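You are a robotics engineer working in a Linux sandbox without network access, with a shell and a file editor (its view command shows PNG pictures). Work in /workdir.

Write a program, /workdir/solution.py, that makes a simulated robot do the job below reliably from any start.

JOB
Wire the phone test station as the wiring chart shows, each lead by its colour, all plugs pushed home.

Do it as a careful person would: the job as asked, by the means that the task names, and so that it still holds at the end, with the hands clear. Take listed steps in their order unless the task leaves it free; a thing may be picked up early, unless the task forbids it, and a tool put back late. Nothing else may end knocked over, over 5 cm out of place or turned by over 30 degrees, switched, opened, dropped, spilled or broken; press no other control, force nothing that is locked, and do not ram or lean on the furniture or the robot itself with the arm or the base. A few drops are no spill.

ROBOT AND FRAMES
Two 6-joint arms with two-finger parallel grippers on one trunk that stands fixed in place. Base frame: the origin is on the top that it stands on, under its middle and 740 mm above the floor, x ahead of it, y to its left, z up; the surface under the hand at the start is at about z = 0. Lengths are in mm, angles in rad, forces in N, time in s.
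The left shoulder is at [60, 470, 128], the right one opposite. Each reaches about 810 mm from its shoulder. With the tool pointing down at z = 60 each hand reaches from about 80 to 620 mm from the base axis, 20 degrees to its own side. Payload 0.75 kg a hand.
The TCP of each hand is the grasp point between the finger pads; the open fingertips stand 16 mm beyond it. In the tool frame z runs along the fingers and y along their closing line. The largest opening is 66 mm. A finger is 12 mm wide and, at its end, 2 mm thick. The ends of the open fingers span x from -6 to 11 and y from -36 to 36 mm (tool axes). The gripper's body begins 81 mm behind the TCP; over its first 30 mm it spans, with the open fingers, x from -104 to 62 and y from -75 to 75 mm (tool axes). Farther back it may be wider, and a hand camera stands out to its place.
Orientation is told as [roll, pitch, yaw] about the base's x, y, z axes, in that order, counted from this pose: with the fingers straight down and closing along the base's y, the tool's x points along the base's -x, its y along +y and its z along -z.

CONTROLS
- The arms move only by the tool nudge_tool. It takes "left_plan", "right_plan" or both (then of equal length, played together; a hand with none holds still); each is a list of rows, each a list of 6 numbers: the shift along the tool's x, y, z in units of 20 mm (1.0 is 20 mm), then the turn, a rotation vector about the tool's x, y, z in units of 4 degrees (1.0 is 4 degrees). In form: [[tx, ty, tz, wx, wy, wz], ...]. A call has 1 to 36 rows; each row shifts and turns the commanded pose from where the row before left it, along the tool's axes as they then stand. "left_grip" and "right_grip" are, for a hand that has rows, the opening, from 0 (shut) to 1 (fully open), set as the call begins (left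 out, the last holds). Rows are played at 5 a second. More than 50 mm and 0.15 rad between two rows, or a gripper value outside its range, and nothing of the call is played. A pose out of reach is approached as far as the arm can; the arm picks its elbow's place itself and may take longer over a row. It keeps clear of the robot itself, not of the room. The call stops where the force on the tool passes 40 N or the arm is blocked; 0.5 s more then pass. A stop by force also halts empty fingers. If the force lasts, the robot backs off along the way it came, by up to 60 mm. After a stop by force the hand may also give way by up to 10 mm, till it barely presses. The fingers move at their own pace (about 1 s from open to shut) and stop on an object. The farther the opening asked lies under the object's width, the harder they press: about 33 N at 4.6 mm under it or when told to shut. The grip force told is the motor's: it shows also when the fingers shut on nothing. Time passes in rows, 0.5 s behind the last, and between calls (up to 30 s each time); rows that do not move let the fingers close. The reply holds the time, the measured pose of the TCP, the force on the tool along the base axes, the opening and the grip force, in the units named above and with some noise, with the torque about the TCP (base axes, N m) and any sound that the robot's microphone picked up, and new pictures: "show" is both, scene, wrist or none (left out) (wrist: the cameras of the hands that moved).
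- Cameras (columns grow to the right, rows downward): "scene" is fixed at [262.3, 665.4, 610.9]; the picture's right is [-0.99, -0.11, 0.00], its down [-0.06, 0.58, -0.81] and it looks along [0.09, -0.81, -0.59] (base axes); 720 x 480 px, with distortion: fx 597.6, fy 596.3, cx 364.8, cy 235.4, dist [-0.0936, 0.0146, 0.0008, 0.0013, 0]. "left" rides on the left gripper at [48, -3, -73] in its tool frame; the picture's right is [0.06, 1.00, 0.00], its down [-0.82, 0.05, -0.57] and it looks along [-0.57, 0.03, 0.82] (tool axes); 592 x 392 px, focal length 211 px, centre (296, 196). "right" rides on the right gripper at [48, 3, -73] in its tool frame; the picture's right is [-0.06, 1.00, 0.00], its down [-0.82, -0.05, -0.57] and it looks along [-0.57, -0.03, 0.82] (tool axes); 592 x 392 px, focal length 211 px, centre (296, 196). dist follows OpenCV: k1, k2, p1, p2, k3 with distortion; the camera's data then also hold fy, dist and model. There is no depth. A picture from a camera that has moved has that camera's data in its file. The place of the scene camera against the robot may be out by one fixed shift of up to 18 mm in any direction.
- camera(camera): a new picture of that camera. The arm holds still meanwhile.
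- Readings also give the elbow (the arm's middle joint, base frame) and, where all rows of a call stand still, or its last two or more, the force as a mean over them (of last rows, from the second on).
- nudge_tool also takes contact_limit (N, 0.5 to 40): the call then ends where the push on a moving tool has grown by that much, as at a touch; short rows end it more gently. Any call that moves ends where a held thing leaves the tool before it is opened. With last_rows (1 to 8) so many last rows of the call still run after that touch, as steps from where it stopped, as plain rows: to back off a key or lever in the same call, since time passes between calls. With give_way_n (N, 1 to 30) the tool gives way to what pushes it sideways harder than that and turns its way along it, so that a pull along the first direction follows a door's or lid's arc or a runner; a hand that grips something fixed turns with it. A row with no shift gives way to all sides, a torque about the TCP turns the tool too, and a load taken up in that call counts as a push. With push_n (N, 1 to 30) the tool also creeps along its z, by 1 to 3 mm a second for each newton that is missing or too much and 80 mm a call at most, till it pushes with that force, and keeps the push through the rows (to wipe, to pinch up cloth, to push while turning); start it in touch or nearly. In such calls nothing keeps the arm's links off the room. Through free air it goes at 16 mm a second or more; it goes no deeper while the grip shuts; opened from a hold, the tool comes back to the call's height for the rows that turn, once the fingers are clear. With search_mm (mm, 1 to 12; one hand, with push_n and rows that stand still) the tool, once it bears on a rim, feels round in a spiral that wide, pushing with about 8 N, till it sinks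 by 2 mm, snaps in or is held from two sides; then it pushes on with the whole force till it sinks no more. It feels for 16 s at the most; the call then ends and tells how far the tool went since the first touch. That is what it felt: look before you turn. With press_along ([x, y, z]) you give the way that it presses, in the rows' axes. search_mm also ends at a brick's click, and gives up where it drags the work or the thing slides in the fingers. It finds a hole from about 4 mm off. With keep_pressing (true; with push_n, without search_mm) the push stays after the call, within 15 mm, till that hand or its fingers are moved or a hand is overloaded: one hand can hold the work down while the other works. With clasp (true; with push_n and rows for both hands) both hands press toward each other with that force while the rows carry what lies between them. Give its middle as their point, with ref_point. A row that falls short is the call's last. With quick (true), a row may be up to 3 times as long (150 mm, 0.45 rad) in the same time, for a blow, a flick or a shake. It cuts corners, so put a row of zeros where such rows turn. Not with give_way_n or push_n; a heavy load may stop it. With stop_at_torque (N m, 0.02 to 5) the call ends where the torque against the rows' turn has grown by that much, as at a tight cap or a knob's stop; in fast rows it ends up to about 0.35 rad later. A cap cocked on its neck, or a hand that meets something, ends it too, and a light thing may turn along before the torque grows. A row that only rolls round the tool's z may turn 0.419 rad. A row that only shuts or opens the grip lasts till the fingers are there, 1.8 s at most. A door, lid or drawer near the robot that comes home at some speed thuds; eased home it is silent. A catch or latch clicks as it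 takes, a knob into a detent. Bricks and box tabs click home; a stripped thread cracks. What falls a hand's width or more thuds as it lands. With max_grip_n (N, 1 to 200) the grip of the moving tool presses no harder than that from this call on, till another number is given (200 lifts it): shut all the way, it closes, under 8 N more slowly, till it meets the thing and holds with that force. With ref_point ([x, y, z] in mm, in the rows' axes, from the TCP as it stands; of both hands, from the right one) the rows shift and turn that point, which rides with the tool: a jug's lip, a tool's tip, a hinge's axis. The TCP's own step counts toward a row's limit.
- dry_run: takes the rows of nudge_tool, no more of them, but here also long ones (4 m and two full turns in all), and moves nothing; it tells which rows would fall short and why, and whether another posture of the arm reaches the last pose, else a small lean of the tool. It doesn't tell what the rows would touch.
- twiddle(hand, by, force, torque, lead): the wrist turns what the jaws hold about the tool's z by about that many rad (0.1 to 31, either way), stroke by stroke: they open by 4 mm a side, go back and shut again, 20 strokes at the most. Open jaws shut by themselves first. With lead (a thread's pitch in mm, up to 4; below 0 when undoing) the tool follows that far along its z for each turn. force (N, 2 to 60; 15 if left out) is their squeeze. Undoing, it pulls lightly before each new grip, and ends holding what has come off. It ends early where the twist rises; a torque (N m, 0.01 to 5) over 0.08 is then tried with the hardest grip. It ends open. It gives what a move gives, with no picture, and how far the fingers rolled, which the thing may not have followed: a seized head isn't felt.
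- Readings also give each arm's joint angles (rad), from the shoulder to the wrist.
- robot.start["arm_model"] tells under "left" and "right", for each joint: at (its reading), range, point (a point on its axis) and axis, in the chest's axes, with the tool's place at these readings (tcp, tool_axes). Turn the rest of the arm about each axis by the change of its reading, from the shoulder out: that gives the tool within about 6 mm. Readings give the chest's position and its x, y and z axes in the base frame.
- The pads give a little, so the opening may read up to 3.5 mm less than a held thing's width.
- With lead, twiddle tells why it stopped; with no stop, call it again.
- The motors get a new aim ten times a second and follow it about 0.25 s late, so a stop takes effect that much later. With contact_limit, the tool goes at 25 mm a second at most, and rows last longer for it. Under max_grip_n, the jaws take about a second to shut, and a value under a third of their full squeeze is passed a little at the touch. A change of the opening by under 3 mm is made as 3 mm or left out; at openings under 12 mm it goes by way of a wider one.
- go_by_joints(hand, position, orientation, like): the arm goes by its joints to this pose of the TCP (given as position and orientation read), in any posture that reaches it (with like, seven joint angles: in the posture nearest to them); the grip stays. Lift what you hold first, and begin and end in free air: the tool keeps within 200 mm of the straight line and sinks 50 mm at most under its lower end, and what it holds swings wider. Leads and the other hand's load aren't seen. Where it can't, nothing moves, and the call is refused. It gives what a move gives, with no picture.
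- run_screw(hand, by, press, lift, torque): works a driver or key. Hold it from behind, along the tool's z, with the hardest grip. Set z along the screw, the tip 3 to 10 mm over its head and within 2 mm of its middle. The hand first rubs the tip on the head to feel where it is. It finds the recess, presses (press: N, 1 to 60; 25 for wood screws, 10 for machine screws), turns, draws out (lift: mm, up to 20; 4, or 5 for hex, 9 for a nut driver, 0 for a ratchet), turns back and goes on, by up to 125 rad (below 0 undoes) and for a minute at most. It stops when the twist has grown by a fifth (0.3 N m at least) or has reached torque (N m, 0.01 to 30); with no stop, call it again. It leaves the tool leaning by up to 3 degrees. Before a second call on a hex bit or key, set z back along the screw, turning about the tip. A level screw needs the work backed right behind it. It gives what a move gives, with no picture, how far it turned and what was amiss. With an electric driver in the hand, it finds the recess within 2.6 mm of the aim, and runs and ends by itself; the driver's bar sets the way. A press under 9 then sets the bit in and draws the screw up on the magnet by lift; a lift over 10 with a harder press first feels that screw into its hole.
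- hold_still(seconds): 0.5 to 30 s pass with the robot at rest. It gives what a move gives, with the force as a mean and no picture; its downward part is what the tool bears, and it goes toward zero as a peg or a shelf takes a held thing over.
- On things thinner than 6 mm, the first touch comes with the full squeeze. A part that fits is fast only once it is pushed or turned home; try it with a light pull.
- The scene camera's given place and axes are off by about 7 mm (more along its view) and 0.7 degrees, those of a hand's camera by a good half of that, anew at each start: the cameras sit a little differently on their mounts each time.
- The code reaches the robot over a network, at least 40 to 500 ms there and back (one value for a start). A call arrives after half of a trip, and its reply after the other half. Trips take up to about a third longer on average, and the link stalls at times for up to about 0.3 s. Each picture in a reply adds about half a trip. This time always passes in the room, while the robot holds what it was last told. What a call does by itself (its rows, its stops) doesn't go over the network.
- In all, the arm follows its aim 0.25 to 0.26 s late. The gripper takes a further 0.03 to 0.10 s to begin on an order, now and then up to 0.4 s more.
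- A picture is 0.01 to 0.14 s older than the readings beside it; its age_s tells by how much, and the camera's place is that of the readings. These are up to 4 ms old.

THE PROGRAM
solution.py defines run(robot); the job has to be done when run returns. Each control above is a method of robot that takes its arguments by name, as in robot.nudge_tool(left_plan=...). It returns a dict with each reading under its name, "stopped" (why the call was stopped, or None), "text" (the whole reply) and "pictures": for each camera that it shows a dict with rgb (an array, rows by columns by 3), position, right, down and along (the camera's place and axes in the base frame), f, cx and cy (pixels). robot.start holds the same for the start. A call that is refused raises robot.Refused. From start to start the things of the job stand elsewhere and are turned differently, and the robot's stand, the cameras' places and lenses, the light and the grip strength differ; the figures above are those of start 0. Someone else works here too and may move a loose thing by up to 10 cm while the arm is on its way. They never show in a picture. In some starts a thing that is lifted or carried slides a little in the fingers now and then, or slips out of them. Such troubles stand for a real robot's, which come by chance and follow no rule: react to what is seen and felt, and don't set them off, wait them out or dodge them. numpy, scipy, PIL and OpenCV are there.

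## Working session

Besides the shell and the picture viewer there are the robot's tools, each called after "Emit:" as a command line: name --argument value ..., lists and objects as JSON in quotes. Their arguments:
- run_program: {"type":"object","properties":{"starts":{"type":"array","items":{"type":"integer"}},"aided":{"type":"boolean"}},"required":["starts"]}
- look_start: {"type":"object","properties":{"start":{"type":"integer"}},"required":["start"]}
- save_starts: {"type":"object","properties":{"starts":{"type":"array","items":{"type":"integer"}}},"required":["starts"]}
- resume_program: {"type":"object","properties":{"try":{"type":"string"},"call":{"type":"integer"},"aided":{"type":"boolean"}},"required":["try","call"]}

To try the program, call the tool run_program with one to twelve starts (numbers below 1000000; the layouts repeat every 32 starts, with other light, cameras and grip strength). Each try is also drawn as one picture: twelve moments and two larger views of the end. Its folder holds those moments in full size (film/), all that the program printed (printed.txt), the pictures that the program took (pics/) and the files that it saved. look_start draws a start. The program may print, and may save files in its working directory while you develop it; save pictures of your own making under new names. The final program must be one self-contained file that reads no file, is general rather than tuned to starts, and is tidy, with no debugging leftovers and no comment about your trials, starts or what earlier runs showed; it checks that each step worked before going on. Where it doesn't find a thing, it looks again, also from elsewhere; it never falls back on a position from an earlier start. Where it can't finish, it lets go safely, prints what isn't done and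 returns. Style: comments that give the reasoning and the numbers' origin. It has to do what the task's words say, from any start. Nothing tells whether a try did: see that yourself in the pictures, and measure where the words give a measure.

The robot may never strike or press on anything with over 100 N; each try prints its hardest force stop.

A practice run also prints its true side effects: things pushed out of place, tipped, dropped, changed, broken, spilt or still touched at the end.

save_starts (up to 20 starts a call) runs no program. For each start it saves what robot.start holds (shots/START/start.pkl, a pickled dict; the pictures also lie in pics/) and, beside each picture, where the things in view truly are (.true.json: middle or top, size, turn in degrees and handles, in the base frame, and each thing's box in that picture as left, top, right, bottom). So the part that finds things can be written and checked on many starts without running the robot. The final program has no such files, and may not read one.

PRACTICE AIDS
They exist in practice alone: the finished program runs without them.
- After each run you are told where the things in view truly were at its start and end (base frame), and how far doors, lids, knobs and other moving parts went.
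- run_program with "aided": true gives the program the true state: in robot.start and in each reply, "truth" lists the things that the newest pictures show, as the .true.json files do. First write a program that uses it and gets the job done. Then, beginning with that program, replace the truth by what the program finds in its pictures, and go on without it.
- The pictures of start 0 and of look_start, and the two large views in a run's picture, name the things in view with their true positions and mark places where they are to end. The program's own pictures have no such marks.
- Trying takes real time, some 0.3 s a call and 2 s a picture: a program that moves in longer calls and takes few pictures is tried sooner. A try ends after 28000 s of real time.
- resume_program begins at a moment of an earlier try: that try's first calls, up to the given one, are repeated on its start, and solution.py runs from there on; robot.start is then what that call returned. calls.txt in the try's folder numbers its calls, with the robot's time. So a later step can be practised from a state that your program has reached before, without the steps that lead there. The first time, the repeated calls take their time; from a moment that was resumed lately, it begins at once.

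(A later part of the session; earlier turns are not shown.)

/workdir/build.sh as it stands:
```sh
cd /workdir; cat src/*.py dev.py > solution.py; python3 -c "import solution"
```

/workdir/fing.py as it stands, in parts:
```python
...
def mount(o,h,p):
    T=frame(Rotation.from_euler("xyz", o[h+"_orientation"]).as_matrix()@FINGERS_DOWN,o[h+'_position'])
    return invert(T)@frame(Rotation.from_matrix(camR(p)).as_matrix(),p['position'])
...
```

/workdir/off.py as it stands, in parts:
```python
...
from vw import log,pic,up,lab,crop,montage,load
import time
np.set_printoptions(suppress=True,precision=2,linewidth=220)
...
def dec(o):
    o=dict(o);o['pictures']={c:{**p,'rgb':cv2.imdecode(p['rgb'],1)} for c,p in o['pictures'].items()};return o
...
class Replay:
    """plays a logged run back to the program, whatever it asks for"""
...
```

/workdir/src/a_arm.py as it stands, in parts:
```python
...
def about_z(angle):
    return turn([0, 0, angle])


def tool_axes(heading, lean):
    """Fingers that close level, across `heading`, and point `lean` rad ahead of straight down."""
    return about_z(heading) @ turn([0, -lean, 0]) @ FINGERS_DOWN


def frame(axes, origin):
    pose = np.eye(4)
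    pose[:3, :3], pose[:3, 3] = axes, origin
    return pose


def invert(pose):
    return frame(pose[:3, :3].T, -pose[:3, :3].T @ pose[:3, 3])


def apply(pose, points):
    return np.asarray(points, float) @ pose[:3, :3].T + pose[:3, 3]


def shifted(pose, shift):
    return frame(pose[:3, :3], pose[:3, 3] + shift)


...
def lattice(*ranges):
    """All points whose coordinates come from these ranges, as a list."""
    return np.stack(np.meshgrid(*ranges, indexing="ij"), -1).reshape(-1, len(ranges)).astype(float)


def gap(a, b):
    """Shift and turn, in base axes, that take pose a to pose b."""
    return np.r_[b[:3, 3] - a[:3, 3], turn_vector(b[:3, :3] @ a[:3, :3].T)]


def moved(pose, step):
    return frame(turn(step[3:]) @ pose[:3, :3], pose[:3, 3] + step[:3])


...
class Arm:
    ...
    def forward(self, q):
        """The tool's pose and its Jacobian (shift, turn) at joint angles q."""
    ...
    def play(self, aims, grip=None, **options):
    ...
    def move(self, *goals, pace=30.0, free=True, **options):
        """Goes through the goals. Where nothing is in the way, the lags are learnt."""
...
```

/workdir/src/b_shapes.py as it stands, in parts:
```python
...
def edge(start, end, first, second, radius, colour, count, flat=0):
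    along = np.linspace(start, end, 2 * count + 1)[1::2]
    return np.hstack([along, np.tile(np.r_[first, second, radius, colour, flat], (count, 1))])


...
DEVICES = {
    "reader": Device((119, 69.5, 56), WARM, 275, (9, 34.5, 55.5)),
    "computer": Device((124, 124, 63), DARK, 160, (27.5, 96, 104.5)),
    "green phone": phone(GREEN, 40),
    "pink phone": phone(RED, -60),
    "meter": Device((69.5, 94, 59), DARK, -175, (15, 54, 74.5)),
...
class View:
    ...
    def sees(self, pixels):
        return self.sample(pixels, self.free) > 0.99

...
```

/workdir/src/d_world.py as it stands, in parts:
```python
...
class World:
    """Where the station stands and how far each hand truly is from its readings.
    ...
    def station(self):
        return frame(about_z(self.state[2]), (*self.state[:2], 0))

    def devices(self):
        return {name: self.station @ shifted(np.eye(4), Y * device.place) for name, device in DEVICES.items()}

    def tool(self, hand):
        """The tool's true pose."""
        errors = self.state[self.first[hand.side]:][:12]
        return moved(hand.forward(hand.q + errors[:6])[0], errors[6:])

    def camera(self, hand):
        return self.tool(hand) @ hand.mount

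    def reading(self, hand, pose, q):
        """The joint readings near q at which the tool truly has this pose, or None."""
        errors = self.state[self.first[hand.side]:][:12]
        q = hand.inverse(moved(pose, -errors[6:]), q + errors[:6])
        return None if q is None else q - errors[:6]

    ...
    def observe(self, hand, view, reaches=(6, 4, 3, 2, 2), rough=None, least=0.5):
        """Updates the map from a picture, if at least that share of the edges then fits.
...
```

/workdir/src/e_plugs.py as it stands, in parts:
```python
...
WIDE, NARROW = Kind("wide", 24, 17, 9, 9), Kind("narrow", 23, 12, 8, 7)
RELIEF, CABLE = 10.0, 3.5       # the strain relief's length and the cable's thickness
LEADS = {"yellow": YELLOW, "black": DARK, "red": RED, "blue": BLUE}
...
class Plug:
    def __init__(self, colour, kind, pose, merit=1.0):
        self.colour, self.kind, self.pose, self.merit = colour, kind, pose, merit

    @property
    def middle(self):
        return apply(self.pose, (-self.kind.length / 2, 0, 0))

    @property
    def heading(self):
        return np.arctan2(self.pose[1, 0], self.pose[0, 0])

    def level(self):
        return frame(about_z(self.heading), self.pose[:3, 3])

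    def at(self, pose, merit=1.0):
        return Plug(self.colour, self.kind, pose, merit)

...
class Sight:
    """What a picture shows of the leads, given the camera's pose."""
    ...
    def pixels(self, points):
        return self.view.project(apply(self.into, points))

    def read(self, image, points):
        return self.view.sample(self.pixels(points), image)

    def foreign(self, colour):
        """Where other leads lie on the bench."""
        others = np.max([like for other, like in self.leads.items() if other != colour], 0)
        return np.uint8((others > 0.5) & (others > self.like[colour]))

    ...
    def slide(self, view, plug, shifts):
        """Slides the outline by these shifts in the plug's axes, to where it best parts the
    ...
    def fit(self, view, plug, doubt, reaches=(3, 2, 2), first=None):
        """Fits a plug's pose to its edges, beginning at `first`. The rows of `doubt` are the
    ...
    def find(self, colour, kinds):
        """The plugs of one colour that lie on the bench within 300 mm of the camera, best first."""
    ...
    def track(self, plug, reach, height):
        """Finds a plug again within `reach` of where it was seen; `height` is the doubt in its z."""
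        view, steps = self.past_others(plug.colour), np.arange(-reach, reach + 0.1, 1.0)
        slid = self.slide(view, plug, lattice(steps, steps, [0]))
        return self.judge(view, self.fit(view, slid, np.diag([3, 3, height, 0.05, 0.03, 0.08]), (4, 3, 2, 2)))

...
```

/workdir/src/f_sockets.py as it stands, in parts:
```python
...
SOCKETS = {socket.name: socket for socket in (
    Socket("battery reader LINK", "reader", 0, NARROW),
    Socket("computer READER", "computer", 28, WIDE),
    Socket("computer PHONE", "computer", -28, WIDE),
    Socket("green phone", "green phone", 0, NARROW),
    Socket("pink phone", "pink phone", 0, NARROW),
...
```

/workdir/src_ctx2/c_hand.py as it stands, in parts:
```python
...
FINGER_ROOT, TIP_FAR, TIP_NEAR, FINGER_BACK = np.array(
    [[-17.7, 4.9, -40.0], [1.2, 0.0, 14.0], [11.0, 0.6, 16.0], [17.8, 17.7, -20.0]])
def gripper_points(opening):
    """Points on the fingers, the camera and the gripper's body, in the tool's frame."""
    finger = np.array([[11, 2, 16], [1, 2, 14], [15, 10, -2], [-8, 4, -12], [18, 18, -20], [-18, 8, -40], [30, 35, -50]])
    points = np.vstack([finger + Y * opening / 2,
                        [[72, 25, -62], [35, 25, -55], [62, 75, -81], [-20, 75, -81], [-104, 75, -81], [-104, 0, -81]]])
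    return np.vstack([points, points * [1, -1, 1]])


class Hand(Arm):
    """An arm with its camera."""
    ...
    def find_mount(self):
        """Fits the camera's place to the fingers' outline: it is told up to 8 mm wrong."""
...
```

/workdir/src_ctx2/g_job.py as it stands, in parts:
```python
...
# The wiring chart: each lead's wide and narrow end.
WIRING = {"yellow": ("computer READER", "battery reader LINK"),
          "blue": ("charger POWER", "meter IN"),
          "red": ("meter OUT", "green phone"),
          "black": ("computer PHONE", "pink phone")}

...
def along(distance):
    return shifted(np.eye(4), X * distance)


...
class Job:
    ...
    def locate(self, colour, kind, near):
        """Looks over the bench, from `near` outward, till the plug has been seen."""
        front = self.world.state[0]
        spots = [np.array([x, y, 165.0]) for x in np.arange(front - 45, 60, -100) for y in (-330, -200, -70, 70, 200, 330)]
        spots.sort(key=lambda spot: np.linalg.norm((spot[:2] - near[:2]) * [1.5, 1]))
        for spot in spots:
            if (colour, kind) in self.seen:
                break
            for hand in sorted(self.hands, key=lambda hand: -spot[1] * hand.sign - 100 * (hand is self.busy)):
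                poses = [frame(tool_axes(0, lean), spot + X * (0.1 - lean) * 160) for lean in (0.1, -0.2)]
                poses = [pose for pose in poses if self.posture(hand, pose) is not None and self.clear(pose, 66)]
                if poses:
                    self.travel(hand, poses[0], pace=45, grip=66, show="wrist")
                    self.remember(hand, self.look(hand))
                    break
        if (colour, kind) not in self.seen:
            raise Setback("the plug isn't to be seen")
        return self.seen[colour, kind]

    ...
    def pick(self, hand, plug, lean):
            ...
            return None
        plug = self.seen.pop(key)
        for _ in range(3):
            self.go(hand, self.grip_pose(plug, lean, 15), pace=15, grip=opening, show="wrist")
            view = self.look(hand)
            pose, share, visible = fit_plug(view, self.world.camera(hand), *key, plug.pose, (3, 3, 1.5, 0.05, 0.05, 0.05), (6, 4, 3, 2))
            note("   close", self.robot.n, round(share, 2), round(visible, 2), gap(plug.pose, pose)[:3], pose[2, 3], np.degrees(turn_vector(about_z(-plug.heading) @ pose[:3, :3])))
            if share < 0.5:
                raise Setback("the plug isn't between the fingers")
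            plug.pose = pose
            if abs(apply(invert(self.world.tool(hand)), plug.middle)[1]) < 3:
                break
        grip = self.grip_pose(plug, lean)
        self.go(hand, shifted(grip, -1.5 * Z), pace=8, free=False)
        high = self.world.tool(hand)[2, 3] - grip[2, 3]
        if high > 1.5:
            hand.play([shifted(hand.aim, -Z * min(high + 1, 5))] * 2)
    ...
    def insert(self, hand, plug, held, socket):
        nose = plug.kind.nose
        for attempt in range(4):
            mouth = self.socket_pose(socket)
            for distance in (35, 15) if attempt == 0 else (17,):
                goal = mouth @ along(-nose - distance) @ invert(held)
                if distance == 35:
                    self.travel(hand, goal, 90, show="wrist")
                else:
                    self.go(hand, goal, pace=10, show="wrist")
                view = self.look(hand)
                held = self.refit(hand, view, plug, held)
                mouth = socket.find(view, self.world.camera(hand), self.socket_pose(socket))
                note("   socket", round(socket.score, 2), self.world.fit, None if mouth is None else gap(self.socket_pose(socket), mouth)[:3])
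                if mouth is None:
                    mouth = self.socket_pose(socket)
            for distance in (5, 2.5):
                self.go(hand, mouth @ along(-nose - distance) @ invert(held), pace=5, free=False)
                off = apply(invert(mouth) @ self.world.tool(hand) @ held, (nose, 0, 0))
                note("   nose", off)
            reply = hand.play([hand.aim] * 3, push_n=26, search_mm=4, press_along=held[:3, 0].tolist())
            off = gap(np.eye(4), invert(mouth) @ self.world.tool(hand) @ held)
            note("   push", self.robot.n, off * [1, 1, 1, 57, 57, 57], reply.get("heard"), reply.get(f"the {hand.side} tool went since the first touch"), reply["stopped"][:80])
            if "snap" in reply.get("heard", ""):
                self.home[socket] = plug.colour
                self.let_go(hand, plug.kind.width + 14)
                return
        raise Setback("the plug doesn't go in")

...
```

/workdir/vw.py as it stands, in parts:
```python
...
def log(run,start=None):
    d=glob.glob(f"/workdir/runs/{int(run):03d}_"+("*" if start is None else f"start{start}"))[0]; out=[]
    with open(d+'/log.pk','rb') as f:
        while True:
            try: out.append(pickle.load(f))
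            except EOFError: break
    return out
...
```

```bash
cd /workdir; python3 - <<'EOF'
s=open('src/e_plugs.py').read()
s=s.replace('''    def level(self):
        return frame(about_z(self.heading), self.pose[:3, 3])
''','''    @property
    def foot(self):
        """A level frame under the body's front."""
        return frame(about_z(self.heading), (*self.pose[:2, 3], self.middle[2] - self.kind.height / 2))
''')
open('src/e_plugs.py','w').write(s)
EOF
cat > src/g_rig.py <<'EOF'


# ---------------------------------------------------------------- moving and looking

class Setback(Exception):
    """A step didn't work, and may be tried again."""


def heading_of(tool):
    return np.arctan2(-tool[0, 1], tool[1, 1])


class Rig:
    """Both hands, moved by their true poses. Only one at a time is out over the bench."""

    def __init__(self, robot):
        self.robot = robot
        self.hands = [Hand(robot, side) for side in ("left", "right")]
        self.world = World(self.hands)
        self.busy = None

    def posture(self, hand, pose):
        """The joint readings for a true pose of the tool, or None where the arm can't well take it."""
        wrist, shoulder = apply(pose, (0, 0, -200)), hand.points[1]
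        # Upper arm and forearm are 606 mm together; the trunk is a pole of 45 mm radius at the origin.
        reach = wrist[:2] - shoulder[:2]
        nearest = shoulder[:2] + reach * np.clip(-shoulder[:2] @ reach / (reach @ reach), 0, 1)
        if not 150 < np.linalg.norm(wrist - shoulder) < 585 or np.linalg.norm(nearest) < 110:
            return None
        bearing = np.arctan2(reach[1], reach[0])
        roll = (heading_of(pose) - bearing + np.pi) % (2 * np.pi) - np.pi
        q = self.world.reading(hand, pose, np.array([-hand.sign * bearing, 0.2, 1.5, 0, 1.3, hand.sign * roll]))
        if q is None or np.any(q < hand.limits[:, 0] + 0.08) or np.any(q > hand.limits[:, 1] - 0.08) or q[4] < 0.2:
            return None
        return q

    def clear(self, pose, opening):
        """Whether the gripper keeps off the devices and the trunk."""
        points = apply(pose, gripper_points(opening))
        for name, place in self.world.devices().items():
            local = apply(invert(place), points)
            if np.all((local > DEVICES[name].low - 2) & (local < DEVICES[name].high + 2), 1).any():
                return False
        return np.linalg.norm(points[:, :2], axis=1).min() > 70

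    def reaches(self, hand, opening, *poses):
        return all(self.posture(hand, pose) is not None and self.clear(pose, opening) for pose in poses)

    def passable(self, hand, poses):
        pose, q = self.world.tool(hand), hand.q
        for goal in poses:
            step = gap(pose, goal)
            count = int(max(np.linalg.norm(step[:3]) / 40, np.linalg.norm(step[3:]) / 0.2)) + 1
            for k in range(1, count + 1):
                q = self.world.reading(hand, moved(pose, step * k / count), q)
                if q is None or np.any(q < hand.limits[:, 0] + 0.03) or np.any(q > hand.limits[:, 1] - 0.03) or q[4] < 0.1:
                    return False
            pose = goal
        return True

    def go(self, hand, *poses, **options):
        """Moves the tool straight through true poses."""
        if not self.passable(hand, poses):
            raise Setback("the arm can't get there")
        goals, q = [], hand.q
        for pose in poses:
            q = self.world.reading(hand, pose, q)
            goals.append(hand.forward(q)[0])
        hand.move(*goals, **options)
        if hand.reply["stopped"]:
            raise Setback(hand.reply["stopped"])

    def settle(self, hand, pose, within, **options):
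        """Goes to a pose, and again while friction leaves the tool too far to the side of it."""
        for _ in range(3):
            self.go(hand, pose, **options)
            if np.linalg.norm(gap(self.world.tool(hand), pose)[:2]) < within:
                break

    def travel(self, hand, goal, height=110.0, **options):
        """Up, over and down to a pose, turning the way round that the wrist allows."""
        self.call(hand)
        here = self.world.tool(hand)
        ends = [shifted(pose, Z * max(0, height - pose[2, 3])) for pose in (here, goal)]
        spin = (heading_of(goal) - heading_of(here) + np.pi) % (2 * np.pi) - np.pi
        middle = (ends[0][:3, 3] + ends[1][:3, 3]) / 2
        routes = [[]] + [[frame(tool_axes(heading_of(here) + total / 2, 0.15), middle + Y * hand.sign * aside)]
                         for total in (spin, spin - np.sign(spin) * 2 * np.pi) for aside in (0, 50, 120)]
        for route in routes:
            poses = [ends[0], *route, ends[1], goal]
            if self.passable(hand, poses):
                return self.go(hand, *poses, **options)
        raise Setback("the arm can't get there")

    def call(self, hand):
        """Makes room for a hand: the other one goes to its own side."""
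        other = self.busy
        if other not in (None, hand):
            self.travel(other, frame(tool_axes(0, 0.1), (290, 420 * other.sign, 220)), pace=45)
        self.busy = hand

    def view(self, hand):
        if hand.side not in (hand.reply.get("pictures") or {}):
            hand.read(self.robot.camera(camera=hand.side))
        return hand.view()

    def look(self, hand):
        """Brings the map up to date with the hand's picture, and gives what it shows."""
        view = self.view(hand)
        self.world.observe(hand, view)
        return Sight(view, self.world.camera(hand), self.world.devices())

    def look_down(self, spot, hands):
        """Looks at a spot from as nearly above it as one of these hands can. Where that isn't
        possible, it looks from behind: most cables run that way, so their height misleads least."""
        for asides in ((0, 35), (70, 110, 160)):
            for hand in hands:
                for aside in asides:
                    for lean, ahead in ((-0.3, -15), (-0.55, 30), (-0.1, -45), (0.1, -75), (0.3, -110), (-0.7, 70)):
                        axes, eye = tool_axes(0, lean), np.array([spot[0] + ahead, spot[1] + aside * hand.sign, 180])
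                        pose = frame(axes, eye - axes @ hand.mount[:3, 3])
                        if self.reaches(hand, 66, pose):
                            self.travel(hand, pose, pace=45, grip=66, show="wrist")
                            return self.look(hand)
        return None

    def survey(self):
        """Each hand finds its camera's mount over the bare bench, and then the station."""
        for hand in self.hands[::-1]:
            for x, y in ((190, 170), (170, 100), (220, 260)):
                self.travel(hand, frame(tool_axes(0, -0.35), (x, y * hand.sign, 175)), pace=45, grip=66, show="wrist")
                if hand.find_mount() > 0.6:
                    break
            for x, y, z, lean in ((260, 130, 290, 0.55), (300, 80, 300, 0.45), (220, 160, 300, 0.6)):
                self.travel(hand, frame(tool_axes(0, lean), (x, y * hand.sign, z)), pace=45, show="wrist")
                if self.world.survey(hand, hand.view()):
                    break
            else:
                raise Setback("the station isn't to be seen")
EOF
cat > src/h_job.py <<'EOF'


# ---------------------------------------------------------------- the job

# The wiring chart: each lead's wide and narrow end.
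WIRING = {"yellow": ("computer READER", "battery reader LINK"),
          "blue": ("charger POWER", "meter IN"),
          "red": ("meter OUT", "green phone"),
          "black": ("computer PHONE", "pink phone")}


class Grip:
    """How a hand takes a lead. `place` is where the fingertips meet the bench, in the frame of
    the plug's foot: beside the body, or else beside the cable."""

    def __init__(self, hand, lean, kind, place=None):
        self.hand, self.lean, self.on_body = hand, lean, place is None
        self.place = along(-11) if self.on_body else place
        self.width = kind.width if self.on_body else CABLE
        self.opening = self.width + (12 if self.on_body else 9)

    def pose(self, plug, height=0.0):
        """The tool's pose. The tip's lowest corner is 4 mm behind the middle of its edge."""
        axes = tool_axes(0, self.lean)
        return plug.foot @ self.place @ frame(axes, (-4, 0, height) - axes @ (TIP_NEAR * [1, 0, 1]))


def trail_places(plug, trail):
    """Frames along the cable that face the plug, in the frame of its foot."""
    points = apply(invert(plug.foot), trail) * [1, 1, 0]
    return [frame(about_z(np.arctan2(*(ahead - behind)[1::-1])), point)
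            for ahead, point, behind in zip(points, points[1:], points[2:])]


class Job(Rig):
    def __init__(self, robot):
        super().__init__(robot)
        self.seen = {}          # (colour, kind): the plug as last seen lying on the bench
        self.mirages = []       # things that were taken for plugs, and weren't
        self.home = {}          # socket: the colour of the plug that is in it
        self.held = None        # the plug that the busy hand has, in the tool's frame

    def mouth(self, socket):
        return self.world.station @ socket.place

    # ------------------------------------------------------------ finding a plug

    def remember(self, sight, colour):
        """Notes the loose plugs of this colour, and those of leads that haven't been seen yet."""
        eye = sight.camera[:3, 3]
        for lead, names in WIRING.items():
            kinds = [SOCKETS[name].kind for name in names if SOCKETS[name] not in self.home]
            if not kinds or lead != colour and any((lead, kind) in self.seen for kind in kinds):
                continue
            seated = [apply(self.mouth(socket), (-12, 0, 0)) for socket in self.home if self.home[socket] == lead]
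            for plug in sight.find(lead, kinds)[::-1]:
                ray = (plug.middle - eye) / np.linalg.norm(plug.middle - eye)
                note("      saw", lead, plug.kind.name, plug.middle[:2].round(), round(np.degrees(plug.heading)), round(plug.merit, 2)) if plug.merit > 0.3 else 0
                if plug.merit > 0.42 and all(np.linalg.norm(np.cross(spot - eye, ray)) > 14 for spot in seated) \
                        and all(other.colour != lead or np.linalg.norm(other.middle - plug.middle) > 12 for other in self.mirages):
                    self.seen[lead, plug.kind] = plug

    def locate(self, colour, socket, near):
        """Looks down on the plug: where it was last seen, or else all over the bench from `near` outward."""
        key = colour, socket.kind
        spots = lattice(np.arange(self.world.state[0] - 80, 0, -110), np.arange(-420, 421, 140), [0])
        spots = sorted(spots, key=lambda spot: np.linalg.norm((spot - near) * [1.5, 1, 0]))
        spots.insert(0, near)
        for _ in range(len(spots) + 8):
            hint = self.seen.pop(key, None)
            if hint is None and not spots:
                break
            spot = spots.pop(0) if hint is None else hint.middle
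            grip = hint and self.direct_grip(hint, socket)
            sight = self.look_down(spot, sorted(self.hands, key=lambda hand: -spot[1] * hand.sign - 40 * (hand is self.busy)
                                                - 999 * bool(grip and grip.hand is hand)))
            if sight:
                note("   look", self.robot.n, self.busy.side, spot[:2].round(), self.world.fit)
                self.remember(sight, colour)
                if key in self.seen and np.linalg.norm((self.seen[key].middle - spot) * [0.6, 1, 0]) < 35:
                    return sight, self.seen.pop(key)
        raise Setback("the plug isn't to be seen")

    # ------------------------------------------------------------ choosing a grip

    def can_hold(self, grip, plug, heights=(0, 55)):
        return self.reaches(grip.hand, grip.opening, *(grip.pose(plug, height) for height in heights))

    def direct_grip(self, plug, socket):
        """A grip with which one hand can both pick the plug up and push it in. At these leans
        the fingers stay clear of the device's front, and the camera sees the socket."""
        seated = plug.at(self.mouth(socket))
        for hand in sorted(self.hands, key=lambda hand: -seated.middle[1] * hand.sign):
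            for lean in (0.5, 0.6, 0.7, 0.38, 0.25):
                grip = Grip(hand, lean, plug.kind)
                if self.can_hold(grip, plug) and self.can_hold(grip, seated, (0, 40)):
                    return grip
        return None

    def crossed(self, sight, clutter, place, back, front, half):
        """About how many mm2 of other cables lie on or hang over a rectangle of the bench.
        Plugged leads sag from the sockets' height to the bench within some 150 mm."""
        top = np.interp(self.world.state[0] - place[0, 3], (50, 170), (42, 10))
        spots = lattice(np.arange(back, front + 0.1), np.arange(-half, half + 0.1), np.arange(2, top, 4))
        return np.mean(sight.read(clutter, apply(place, spots))) * (front - back) * 2 * half

    def shifting_grip(self, sight, clutter, plug, trail, socket, shun):
        """The grip on body or cable that other cables hinder least. `shun` are places that failed."""
        options = []
        for place in [None] + trail_places(plug, trail)[1:]:
            grip = Grip(None, 0, plug.kind, place)
            spot = plug.foot @ grip.place
            cost = self.crossed(sight, clutter, spot, -8, 9, grip.opening / 2 + 1.5) \
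                + 0.2 * self.crossed(sight, clutter, spot, -14, 14, grip.opening / 2 + 7) \
                + 0.1 * np.linalg.norm(grip.place[:2, 3]) + 60 * sum(np.linalg.norm(spot[:2, 3] - old) < 14 for old in shun)
            options.append((cost, place))
        hands = sorted(self.hands, key=lambda hand: -(plug.middle[1] + self.mouth(socket)[1, 3] / 2) * hand.sign)
        for cost, place in sorted(options, key=lambda option: option[0]):
            for hand in hands:
                for lean in (0.3, 0.1, 0.5, -0.1) if place is None else (0.05, 0.25, -0.15, 0.45):
                    grip = Grip(hand, lean, plug.kind, place)
                    if self.can_hold(grip, plug):
                        note("   shift grip", hand.side, lean, grip.place[:2, 3].round(), round(cost, 1), len(trail))
                        return grip
        raise Setback("no hand can take the lead where it lies")

    def free_spot(self, sight, grip, plug, socket):
        """Where to lay the plug down, clear of cables, so that it can be taken to its socket."""
        mouth = self.mouth(socket)[:3, 3]
        spots = lattice(mouth[0] - np.arange(55, 260, 15), np.arange(-390, 391, 15), (0, -0.4, 0.4, -0.8, 0.8))
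        for other, colour in self.home.items():
            if colour == plug.colour:
                # The cable is 380 mm long, and needs some of that to bend.
                spots = spots[np.linalg.norm(spots[:, :2] - self.mouth(other)[:2, 3], axis=1) < 250]
        costs = (np.linalg.norm(spots[:, :2] - plug.pose[:2, 3], axis=1) + 50 * np.abs(spots[:, 2])
                 + np.linalg.norm(spots[:, :2] - (mouth - 110 * X)[:2], axis=1)) / 2
        places = [plug.at(frame(about_z(heading), (x, y, plug.kind.height / 2))) for x, y, heading in spots]

        def best(costs):
            stopgap = None
            for k in np.argsort(costs):
                if self.can_hold(grip, places[k]):
                    # The plug won't come to rest quite where it is put.
                    if all(self.direct_grip(places[k].at(shifted(places[k].pose, Y * aside)), socket) for aside in (-15, 15)):
                        return places[k]
                    stopgap = stopgap or places[k]
            if stopgap is None:
                raise Setback("there is no room to lay the plug down")
            return stopgap

        spot = best(costs)
        if np.linalg.norm(spot.middle - plug.middle) > 60:
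            sight = self.look_down(spot.middle, [grip.hand]) or sight
        area = lattice(np.arange(-54, 22, 3), np.arange(-33, 34, 3), [5])
        weights = np.minimum(1, np.exp((14 - np.hypot(area[:, 1], np.maximum(np.abs(area[:, 0] + 12) - 14, 0))) / 8))
        points = np.array([apply(place.pose, area * [1, 1, 0]) for place in places])
        doubt = np.where(np.linalg.norm(points - sight.camera[:3, 3], axis=-1) < 290,
                         0.15 * (1 - sight.read(sight.bench, points)), 0.15)
        return best(costs + 10 * (sight.read(sight.clutter(), points) + doubt) @ weights)

    # ------------------------------------------------------------ picking up and laying down

    def pick(self, grip, plug, pull):
        """Takes the lead from the bench, draws it back by `pull` from under other cables, and lifts it."""
        hand = grip.hand
        self.travel(hand, grip.pose(plug, 55), pace=40, grip=66, show="wrist")
        sight = self.look(hand)
        before = plug  # DEV
        plug = sight.track(plug, 14, 0.3)
        note("   hover", self.robot.n, round(plug.merit, 2), gap(before.pose, plug.pose) * [1, 1, 1, 57, 57, 57], self.world.fit)
        if plug.merit < 0.3:
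            raise Setback("the plug isn't where it was")
        if not grip.on_body:
            places = trail_places(plug, sight.trail(plug)) + [shifted(grip.place, 8 * Z)]
            nearest = min(places, key=lambda place: np.linalg.norm(place[:3, 3] - grip.place[:3, 3]))
            grip.place = frame(grip.place[:3, :3], nearest[:3, 3] * [1, 1, 0])
        self.go(hand, *[grip.pose(plug, 52)] * 3, grip=grip.opening)
        if grip.on_body:
            self.go(hand, grip.pose(plug, 17), pace=12, show="wrist")
            before = plug  # DEV
            plug = self.look(hand).track(plug, 6, 1.0)
            note("   close", self.robot.n, round(plug.merit, 2), gap(before.pose, plug.pose) * [1, 1, 1, 57, 57, 57])
            if plug.merit < 0.25:
                raise Setback("the plug isn't between the fingers")
        self.settle(hand, grip.pose(plug, 12), 2.0, pace=12)

        # The fingertips are set on the bench, so that they reach as far down the sides as they can.
        goal = grip.pose(plug)
        self.go(hand, grip.pose(plug, -2.5), pace=6, free=False)
        high = self.world.tool(hand)[2, 3] - goal[2, 3]
        note("   down", gap(goal, self.world.tool(hand))[:3])
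        if high > 1.0:
            hand.play([shifted(hand.aim, -Z * min(high + 1, 5))] * 2)
        hand.play([hand.aim] * 5, grip=0, show="wrist" if grip.on_body else "none")
        note("   shut", self.robot.n, hand.opening, gap(goal, self.world.tool(hand))[:3])
        if grip.on_body and hand.opening < 1:
            self.mirages.append(plug)
        self.check_grip(grip)
        lying = plug.foot @ shifted(np.eye(4), Z * plug.kind.height / 2)
        beyond = (invert(lying) @ self.world.tool(hand) - invert(lying) @ goal)[0, 3]
        self.held = plug.at(invert(goal) @ lying @ along(-beyond))
        if grip.on_body:
            self.refit(grip, np.diag([3, 0.5, 0.4, 0.01, 0.03, 0.01]), lattice(np.arange(-7, 7.1), [0], [0]))

        here, back = self.world.tool(hand), -(plug.foot @ grip.place)[:3, 0]
        while pull > 8 and not self.reaches(hand, 0, shifted(here, pull * back + 10 * Z)):
            pull *= 0.8
        self.go(hand, shifted(here, 4 * Z), shifted(here, pull * back + 12 * Z), shifted(here, pull * back + 55 * Z),
                pace=15, show="wrist" if grip.on_body else "none")
        self.check_grip(grip)
        if grip.on_body:
            self.check_free(grip)

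    def check_grip(self, grip):
        """The opening tells a plug from its cable, and from a plug with another cable beside it.
        The pads give by up to 3.5 mm."""
        if not max(grip.width - 3.8, 0.8) < grip.hand.opening < grip.width + 0.6:
            raise Setback(f"the fingers are {grip.hand.opening} mm apart on a thing {grip.width} mm wide")

    def check_free(self, grip):
        """A cable that has come up between the fingers lies on the plug's top."""
        sight, kind = Sight(self.view(grip.hand), self.world.camera(grip.hand), {}), self.held.kind
        top = lattice(np.arange(2 - kind.length, -1), np.arange(1.5, kind.width - 1) - kind.width / 2, [kind.height / 2])
        top = apply(self.world.tool(grip.hand) @ self.held.pose, top)
        top = top[sight.view.sees(sight.pixels(top))]
        share = np.mean(sight.read(np.float32(sight.foreign(self.held.colour)), top)) if len(top) else 0.0
        note("   free", self.robot.n, len(top), round(share, 2))
        if share > 0.2:
            raise Setback("another cable lies on the plug")

    def refit(self, grip, doubt=None, shifts=None):
        """Fits the held plug to the picture. Without `doubt` it looks for a slip between the pads,
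        but not along the line of sight, where the picture tells too little."""
        hand, held = grip.hand, self.held
        self.check_grip(grip)
        sight = Sight(self.view(hand), hand.mount, {})
        if doubt is None:
            ray = apply(invert(held.pose), hand.mount[:3, 3]) + 10 * X
            ray = ray * [1, 0, 1] / np.hypot(ray[0], ray[2])
            doubt = np.diag([0, 0.5, 0, 0.01, 0.06, 0.01])
            doubt[0, :3], doubt[2, :3] = 0.2 * ray, 3 * np.cross(ray, Y)
            shifts = np.outer(np.arange(-7, 7.1, 0.7), np.cross(ray, Y))
        fits = [sight.fit(sight.view, held, doubt, (4, 3, 2, 2), first) for first in (held, sight.slide(sight.view, held, shifts))]
        best = max(fits, key=lambda fit: fit.merit + 0.1 * (fit is fits[0]))
        note("   held", self.robot.n, [round(float(f.merit), 2) for f in fits], gap(np.eye(4), invert(held.pose) @ best.pose) * [1, 1, 1, 57, 57, 57], hand.opening)
        if best.merit > 0.6:
            self.held = best

    def let_go(self, hand):
        self.held = None
        hand.play([hand.aim] * 3, grip=min(hand.opening + 12, 66))
        here = self.world.tool(hand)
        self.go(hand, shifted(here, 45 * Z - 10 * here[:3, 2]), pace=15)

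    def lay_down(self, hand, spot):
        goal = spot.pose @ invert(self.held.pose)
        self.travel(hand, shifted(goal, 15 * Z), 85)
        self.go(hand, shifted(goal, Z), pace=7, free=False)
        self.let_go(hand)
        self.seen[spot.colour, spot.kind] = spot

    def recover(self):
        """Lays down what is held, a little way from the station, and lifts the open hand."""
        hand = self.busy
        try:
            if self.held:
                here = self.world.tool(hand)
                plug = self.held.at(here @ self.held.pose)
                here = shifted(here, -X * np.clip(plug.pose[0, 3] + 55 - self.world.state[0], 0, 55))
                self.go(hand, here, shifted(here, Z * (1 - plug.foot[2, 3])), pace=12, free=False)
        except Setback:
            pass
        try:
            if self.world.tool(hand)[2, 3] < 75 or hand.opening < 20:
                self.let_go(hand)
        except Setback:
            hand.play([shifted(hand.aim, 40 * Z)] * 2)

    # ------------------------------------------------------------ plugging in

    def insert(self, grip, socket):
        hand, nose = grip.hand, socket.kind.nose

        def before(distance):
            return self.mouth(socket) @ along(-nose - distance) @ invert(self.held.pose)

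        def aim():
            sight = self.look(hand)
            self.refit(grip)
            found = socket.find(sight.view, sight.camera, self.mouth(socket))
            note("   socket", round(socket.score, 2), self.world.fit, None if found is None else gap(self.mouth(socket), found)[:3])
            if found is not None:
                socket.place = invert(self.world.station) @ found

        self.travel(hand, before(40), 90, show="wrist")
        aim()
        hand.heard = ""
        for _ in range(3):
            self.go(hand, before(16), pace=10, show="wrist")
            aim()
            # The last stretch is always gone forward, so that no joint has to turn back in the push.
            for _ in range(3):
                self.go(hand, before(9), before(3.5), pace=4)
                off = apply(invert(self.mouth(socket)) @ self.world.tool(hand) @ self.held.pose, (nose, 0, 0))
                note("   nose", off)
                if np.hypot(*off[1:]) < 1.5:
                    break
            self.check_grip(grip)
            reply = hand.play([hand.aim] * 3, push_n=27, search_mm=4, press_along=self.held.pose[:3, 0].tolist())
            note("   push", self.robot.n, gap(np.eye(4), invert(self.mouth(socket)) @ self.world.tool(hand) @ self.held.pose) * [1, 1, 1, 57, 57, 57], hand.heard, reply.get(f"the {hand.side} tool went since the first touch"), (reply["stopped"] or "")[:80])
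            if "snap" in hand.heard:
                self.home[socket] = self.held.colour
                return self.let_go(hand)
        raise Setback("the plug doesn't go in")

    def connect(self, colour, socket):
        """Finds the plug, frees it or passes it to the other hand if need be, and pushes it home."""
        near, shun, shifts = self.mouth(socket)[:3, 3] - 110 * X, [], 0
        for _ in range(8):
            grip = None
            try:
                sight, plug = self.locate(colour, socket, near)
                near, kind, trail = plug.middle, plug.kind, sight.trail(plug)
                clutter = sight.clutter(plug, trail)
                crossed = self.crossed(sight, clutter, plug.foot, -kind.length - 3, kind.nose, kind.width / 2 + 7)
                grip = self.direct_grip(plug, socket)
                note(self.robot.n, colour, socket.name, plug.middle[:2].round(), round(np.degrees(plug.heading)), "merit", round(plug.merit, 2), "crossed", round(crossed), grip and (grip.hand.side, grip.lean))
                body = (plug.foot @ along(-11))[:2, 3]
                if grip and crossed < 12 + 15 * shifts and all(np.linalg.norm(body - old) > 14 for old in shun):
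                    self.pick(grip, plug, 6)
                    return self.insert(grip, socket)
                grip = self.shifting_grip(sight, clutter, plug, trail, socket, shun)
                spot = self.free_spot(sight, grip, plug, socket)
                note("   spot", spot.middle[:2].round(), round(np.degrees(spot.heading)))
                self.pick(grip, plug, np.linalg.norm(grip.place[:2, 3]) + kind.nose + 8 if crossed > 5 else 6)
                self.lay_down(grip.hand, spot)
                shifts += 1
            except Setback as setback:
                note("SETBACK", self.robot.n, setback)
                if grip and self.world.tool(self.busy)[2, 3] < 30 and self.held is None:
                    shun.append((plug.foot @ grip.place)[:2, 3])
                if self.held:
                    near = (self.world.tool(self.busy) @ self.held.pose)[:3, 3]
                self.recover()

    def run(self):
        self.survey()
        # The short leads go first, as their loops keep to the ends of the row. Of the long ones,
        # the first is the one that has to change hands, while the bench's middle is still bare.
        order = ["yellow", "blue"] + ["black", "red"][::1 if self.world.state[1] < -15 else -1]
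        for colour in order:
            # The end that has the shorter way goes first, and so drags the other one least.
            for name in WIRING[colour][::-1 if colour == "blue" else 1]:
                self.connect(colour, SOCKETS[name])
        self.call(None)
        print("home", len(self.home), "calls", self.robot.n)  # DEV
EOF
rm src/g_job.py
cat > dev.py <<'EOF'


# ---- development only
import pickle as _pk, time as _tm, traceback as _tb
np.set_printoptions(suppress=True, precision=1, linewidth=220)
_nf = None
def note(*w):
    global _nf
    if _nf is None: _nf = open('notes.txt', 'w')
    print(*w, file=_nf, flush=True)
class _Rec:
    def __init__(s, r):
        s._r = r; s.start = r.start; s.Refused = r.Refused; s._f = open('log.pk', 'wb'); s.n = 0
        s._put('start', {}, r.start)
    def _put(s, n, k, o):
        o = dict(o)
        o['pictures'] = {c: {**p, 'rgb': cv2.imencode('.png', p['rgb'])[1]} for c, p in (o.get('pictures') or {}).items()}
        _pk.dump((n, k, o), s._f); s._f.flush()
    def __getattr__(s, n):
        def f(**k):
            o = getattr(s._r, n)(**k); s.n += 1; s._put(n, k, o); return o
        return f
_run = run
def run(robot):
    _run(_Rec(robot))
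EOF
sed -i 's/^import time$/import time\nnote=print/' off.py
sh build.sh; df -h /workdir | tail -1; du -sh runs/012_start2
cat > t3.py <<'EOF'
from off import *
L=log(12)
J=Job(Replay(L)); 
try: J.survey()
except Exception as e: print('ex',repr(e))
print(J.world.state[:3],J.robot.n)
# offline smoke test of Sight on the logged pictures
H=J.hands[0]
for n in (6,7):
    H.read(dec(L[n][2])); t=time.time(); S=J.look(H); print('look',time.time()-t,J.world.fit)
    for c in LEADS:
        t=time.time(); P=S.find(c,[WIDE,NARROW]); print(c,[(p.kind.name,p.middle.round(),round(p.merit,2)) for p in P],time.time()-t)
    P=S.find('yellow',[WIDE,NARROW]); t=time.time(); tr=S.trail(P[0]); print(len(tr),time.time()-t)
    cl=S.clutter(P[0],tr); print(J.crossed(S,cl,P[0].foot,-27,9,15))
    t=time.time(); g=J.shifting_grip(S,cl,P[0],tr,SOCKETS['pink phone'],[]); print(time.time()-t)
    J.look_down=lambda *a:None
    t=time.time(); print(J.free_spot(S,g,P[0],SOCKETS['pink phone']).middle,time.time()-t)
EOF
python3 t3.py
```

```text
/dev/vda        252G  2.2G   79G   3% /
24M	runs/012_start2
[339.06  14.09  -0.01] 5
look 0.13366055488586426 (187, 227)
yellow [('wide', array([299., 166.,   5.]), np.float64(0.86)), ('narrow', array([270., 236.,   4.]), np.float64(0.04))] 0.10122442245483398
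black [('narrow', array([275., 234.,   4.]), np.float64(0.93)), ('wide', array([129., 384.,   4.]), np.float64(0.3))] 0.09684514999389648
red [('wide', array([293., 164.,   4.]), np.float64(0.01))] 0.05516934394836426
blue [] 0.015057563781738281
39 0.02881765365600586
0.0
   shift grip left 0.3 [-11.   0.] 1.1 39
0.021006345748901367
[196.76  75.     4.5 ] 0.5879509449005127
look 0.17008090019226074 (119, 133)
yellow [('wide', array([299., 165.,   4.]), np.float64(0.96)), ('narrow', array([287.,  96.,   4.]), np.float64(0.94))] 0.10230398178100586
black [('narrow', array([276., 234.,   4.]), np.float64(0.86)), ('wide', array([289., 308.,   4.]), np.float64(0.53)), ('wide', array([375., 385.,   4.]), np.float64(0.26))] 0.13709783554077148
red [('narrow', array([292.,  96.,   4.]), np.float64(0.03)), ('wide', array([300., 167.,   4.]), np.float64(0.01))] 0.10295462608337402
blue [('wide', array([294.,  34.,   4.]), np.float64(0.91)), ('wide', array([304., -43.,   4.]), np.float64(0.4))] 0.09763956069946289
5 0.030018329620361328
0.0
   shift grip left 0.3 [-11.   0.] 1.1 5
0.006412029266357422
[272.09 135.     4.5 ] 0.41420960426330566
```

Emit:
run_program --starts '[2,0]' --aided true

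```text
start 2: the program ran to its end; ended at 1008 s after 431 calls; force stops 0; side effects: none; picture: runs/013_start2/film.png
truly, at the start (base frame, mm): yellow test lead middle [181.0, 147.0, 2.0]; wide yellow plug middle [302.0, 162.0, 5.0], turned -100.0 degrees; narrow yellow plug middle [288.0, 93.0, 4.0], turned -100.0 degrees; black test lead middle [168.0, 281.0, 2.0]; wide black plug middle [288.0, 299.0, 5.0], turned -98.0 degrees; narrow black plug middle [277.0, 230.0, 4.0], turned -98.0 degrees; red test lead middle [129.0, -288.0, 2.0]; wide red plug middle [203.0, -192.0, 5.0], turned -55.0 degrees; narrow red plug middle [243.0, -250.0, 4.0], turned -55.0 degrees; blue test lead middle [185.0, -17.0, 2.0]; wide blue plug middle [297.0, 31.0, 5.0], turned -84.0 degrees; narrow blue plug middle [303.0, -39.0, 4.0], turned -84.0 degrees; wiring chart middle [540.0, -53.0, 162.0], turned -96.0 degrees; yellow cloth middle [282.0, 623.0, 25.0], its own corners [[323.0, 511.0, 3.0], [307.0, 619.0, 11.0], [169.0, 698.0, 3.0], [367.0, 687.0, 3.0]], 27% lying open
truly, at the end (base frame, mm): yellow test lead middle [225.0, 242.0, 21.0]; wide yellow plug middle [330.0, 198.0, 40.0], turned -90.0 degrees; narrow yellow plug middle [329.0, 285.0, 39.0], turned -89.0 degrees; black test lead middle [216.0, 118.0, 12.0]; wide black plug middle [330.0, 142.0, 41.0], turned -90.0 degrees; narrow black plug middle [220.0, 219.0, 4.0], turned 9.0 degrees; red test lead middle [244.0, -46.0, 26.0]; wide red plug middle [330.0, -140.0, 40.0], turned -92.0 degrees; narrow red plug middle [329.0, 49.0, 40.0], turned -87.0 degrees; blue test lead middle [187.0, -175.0, 4.0]; wide blue plug middle [281.0, -249.0, 5.0], turned -117.0 degrees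; narrow blue plug middle [296.0, -198.0, 4.0], turned -103.0 degrees; yellow cloth middle [282.0, 623.0, 25.0], its own corners [[323.0, 511.0, 3.0], [307.0, 619.0, 11.0], [169.0, 698.0, 3.0], [367.0, 687.0, 3.0]], 27% lying open
home 7 calls 431

start 0: the program crashed; ended at 890 s after 309 calls; force stops 1, the hardest at 43 N; side effects: none; picture: runs/013_start0/film.png
truly, at the start (base frame, mm): yellow test lead middle [218.0, 50.0, 2.0]; wide yellow plug middle [338.0, 67.0, 5.0], turned -99.0 degrees; narrow yellow plug middle [327.0, -2.0, 4.0], turned -99.0 degrees; black test lead middle [280.0, 153.0, 2.0]; wide black plug middle [391.0, 204.0, 5.0], turned -82.0 degrees; narrow black plug middle [399.0, 134.0, 4.0], turned -82.0 degrees; red test lead middle [145.0, -144.0, 3.0]; wide red plug middle [260.0, -106.0, 5.0], turned -88.0 degrees; narrow red plug middle [261.0, -176.0, 5.0], turned -88.0 degrees; blue test lead middle [291.0, -171.0, 2.0]; wide blue plug middle [375.0, -82.0, 5.0], turned -60.0 degrees; narrow blue plug middle [408.0, -144.0, 4.0], turned -60.0 degrees; wiring chart middle [644.0, -98.0, 162.0], turned -98.0 degrees
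truly, at the end (base frame, mm): yellow test lead middle [367.0, 123.0, 27.0]; wide yellow plug middle [430.0, 148.0, 40.0], turned -90.0 degrees; narrow yellow plug middle [429.0, 234.0, 40.0], turned -86.0 degrees; black test lead middle [372.0, 1.0, 24.0]; wide black plug middle [430.0, 91.0, 40.0], turned -86.0 degrees; narrow black plug middle [429.0, -100.0, 41.0], turned -91.0 degrees; red test lead middle [338.0, -111.0, 28.0]; wide red plug middle [430.0, -191.0, 40.0], turned -90.0 degrees; narrow red plug middle [411.0, -61.0, 20.0], turned -52.0 degrees; blue test lead middle [325.0, -267.0, 22.0]; wide blue plug middle [430.0, -315.0, 40.0], turned -90.0 degrees; narrow blue plug middle [429.0, -239.0, 40.0], turned -90.0 degrees; wiring chart middle [644.0, -98.0, 162.0], turned -98.0 degrees
Traceback (most recent call last):
  File "solution.py", line 1405, in run
    _run(_Rec(robot))
    ~~~~^^^^^^^^^^^^^
  File "solution.py", line 1380, in run
    Job(robot).run()
    ~~~~~~~~~~~~~~^^
  File "solution.py", line 1375, in run
    self.call(None)
    ~~~~~~~~~^^^^^^
  File "solution.py", line 980, in call
    self.travel(other, frame(tool_axes(0, 0.1), (290, 420 * other.sign, 220)), pace=45)
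    ~~~~~~~~~~~^^^^^^^^^^^^^^^^^^^^^^^^^^^^^^^^^^^^^^^^^^^^^^^^^^^^^^^^^^^^^^^^^^^^^^^^
  File "solution.py", line 974, in travel
    raise Setback("the arm can't get there")
<run_path>.Setback: the arm can't get there
```

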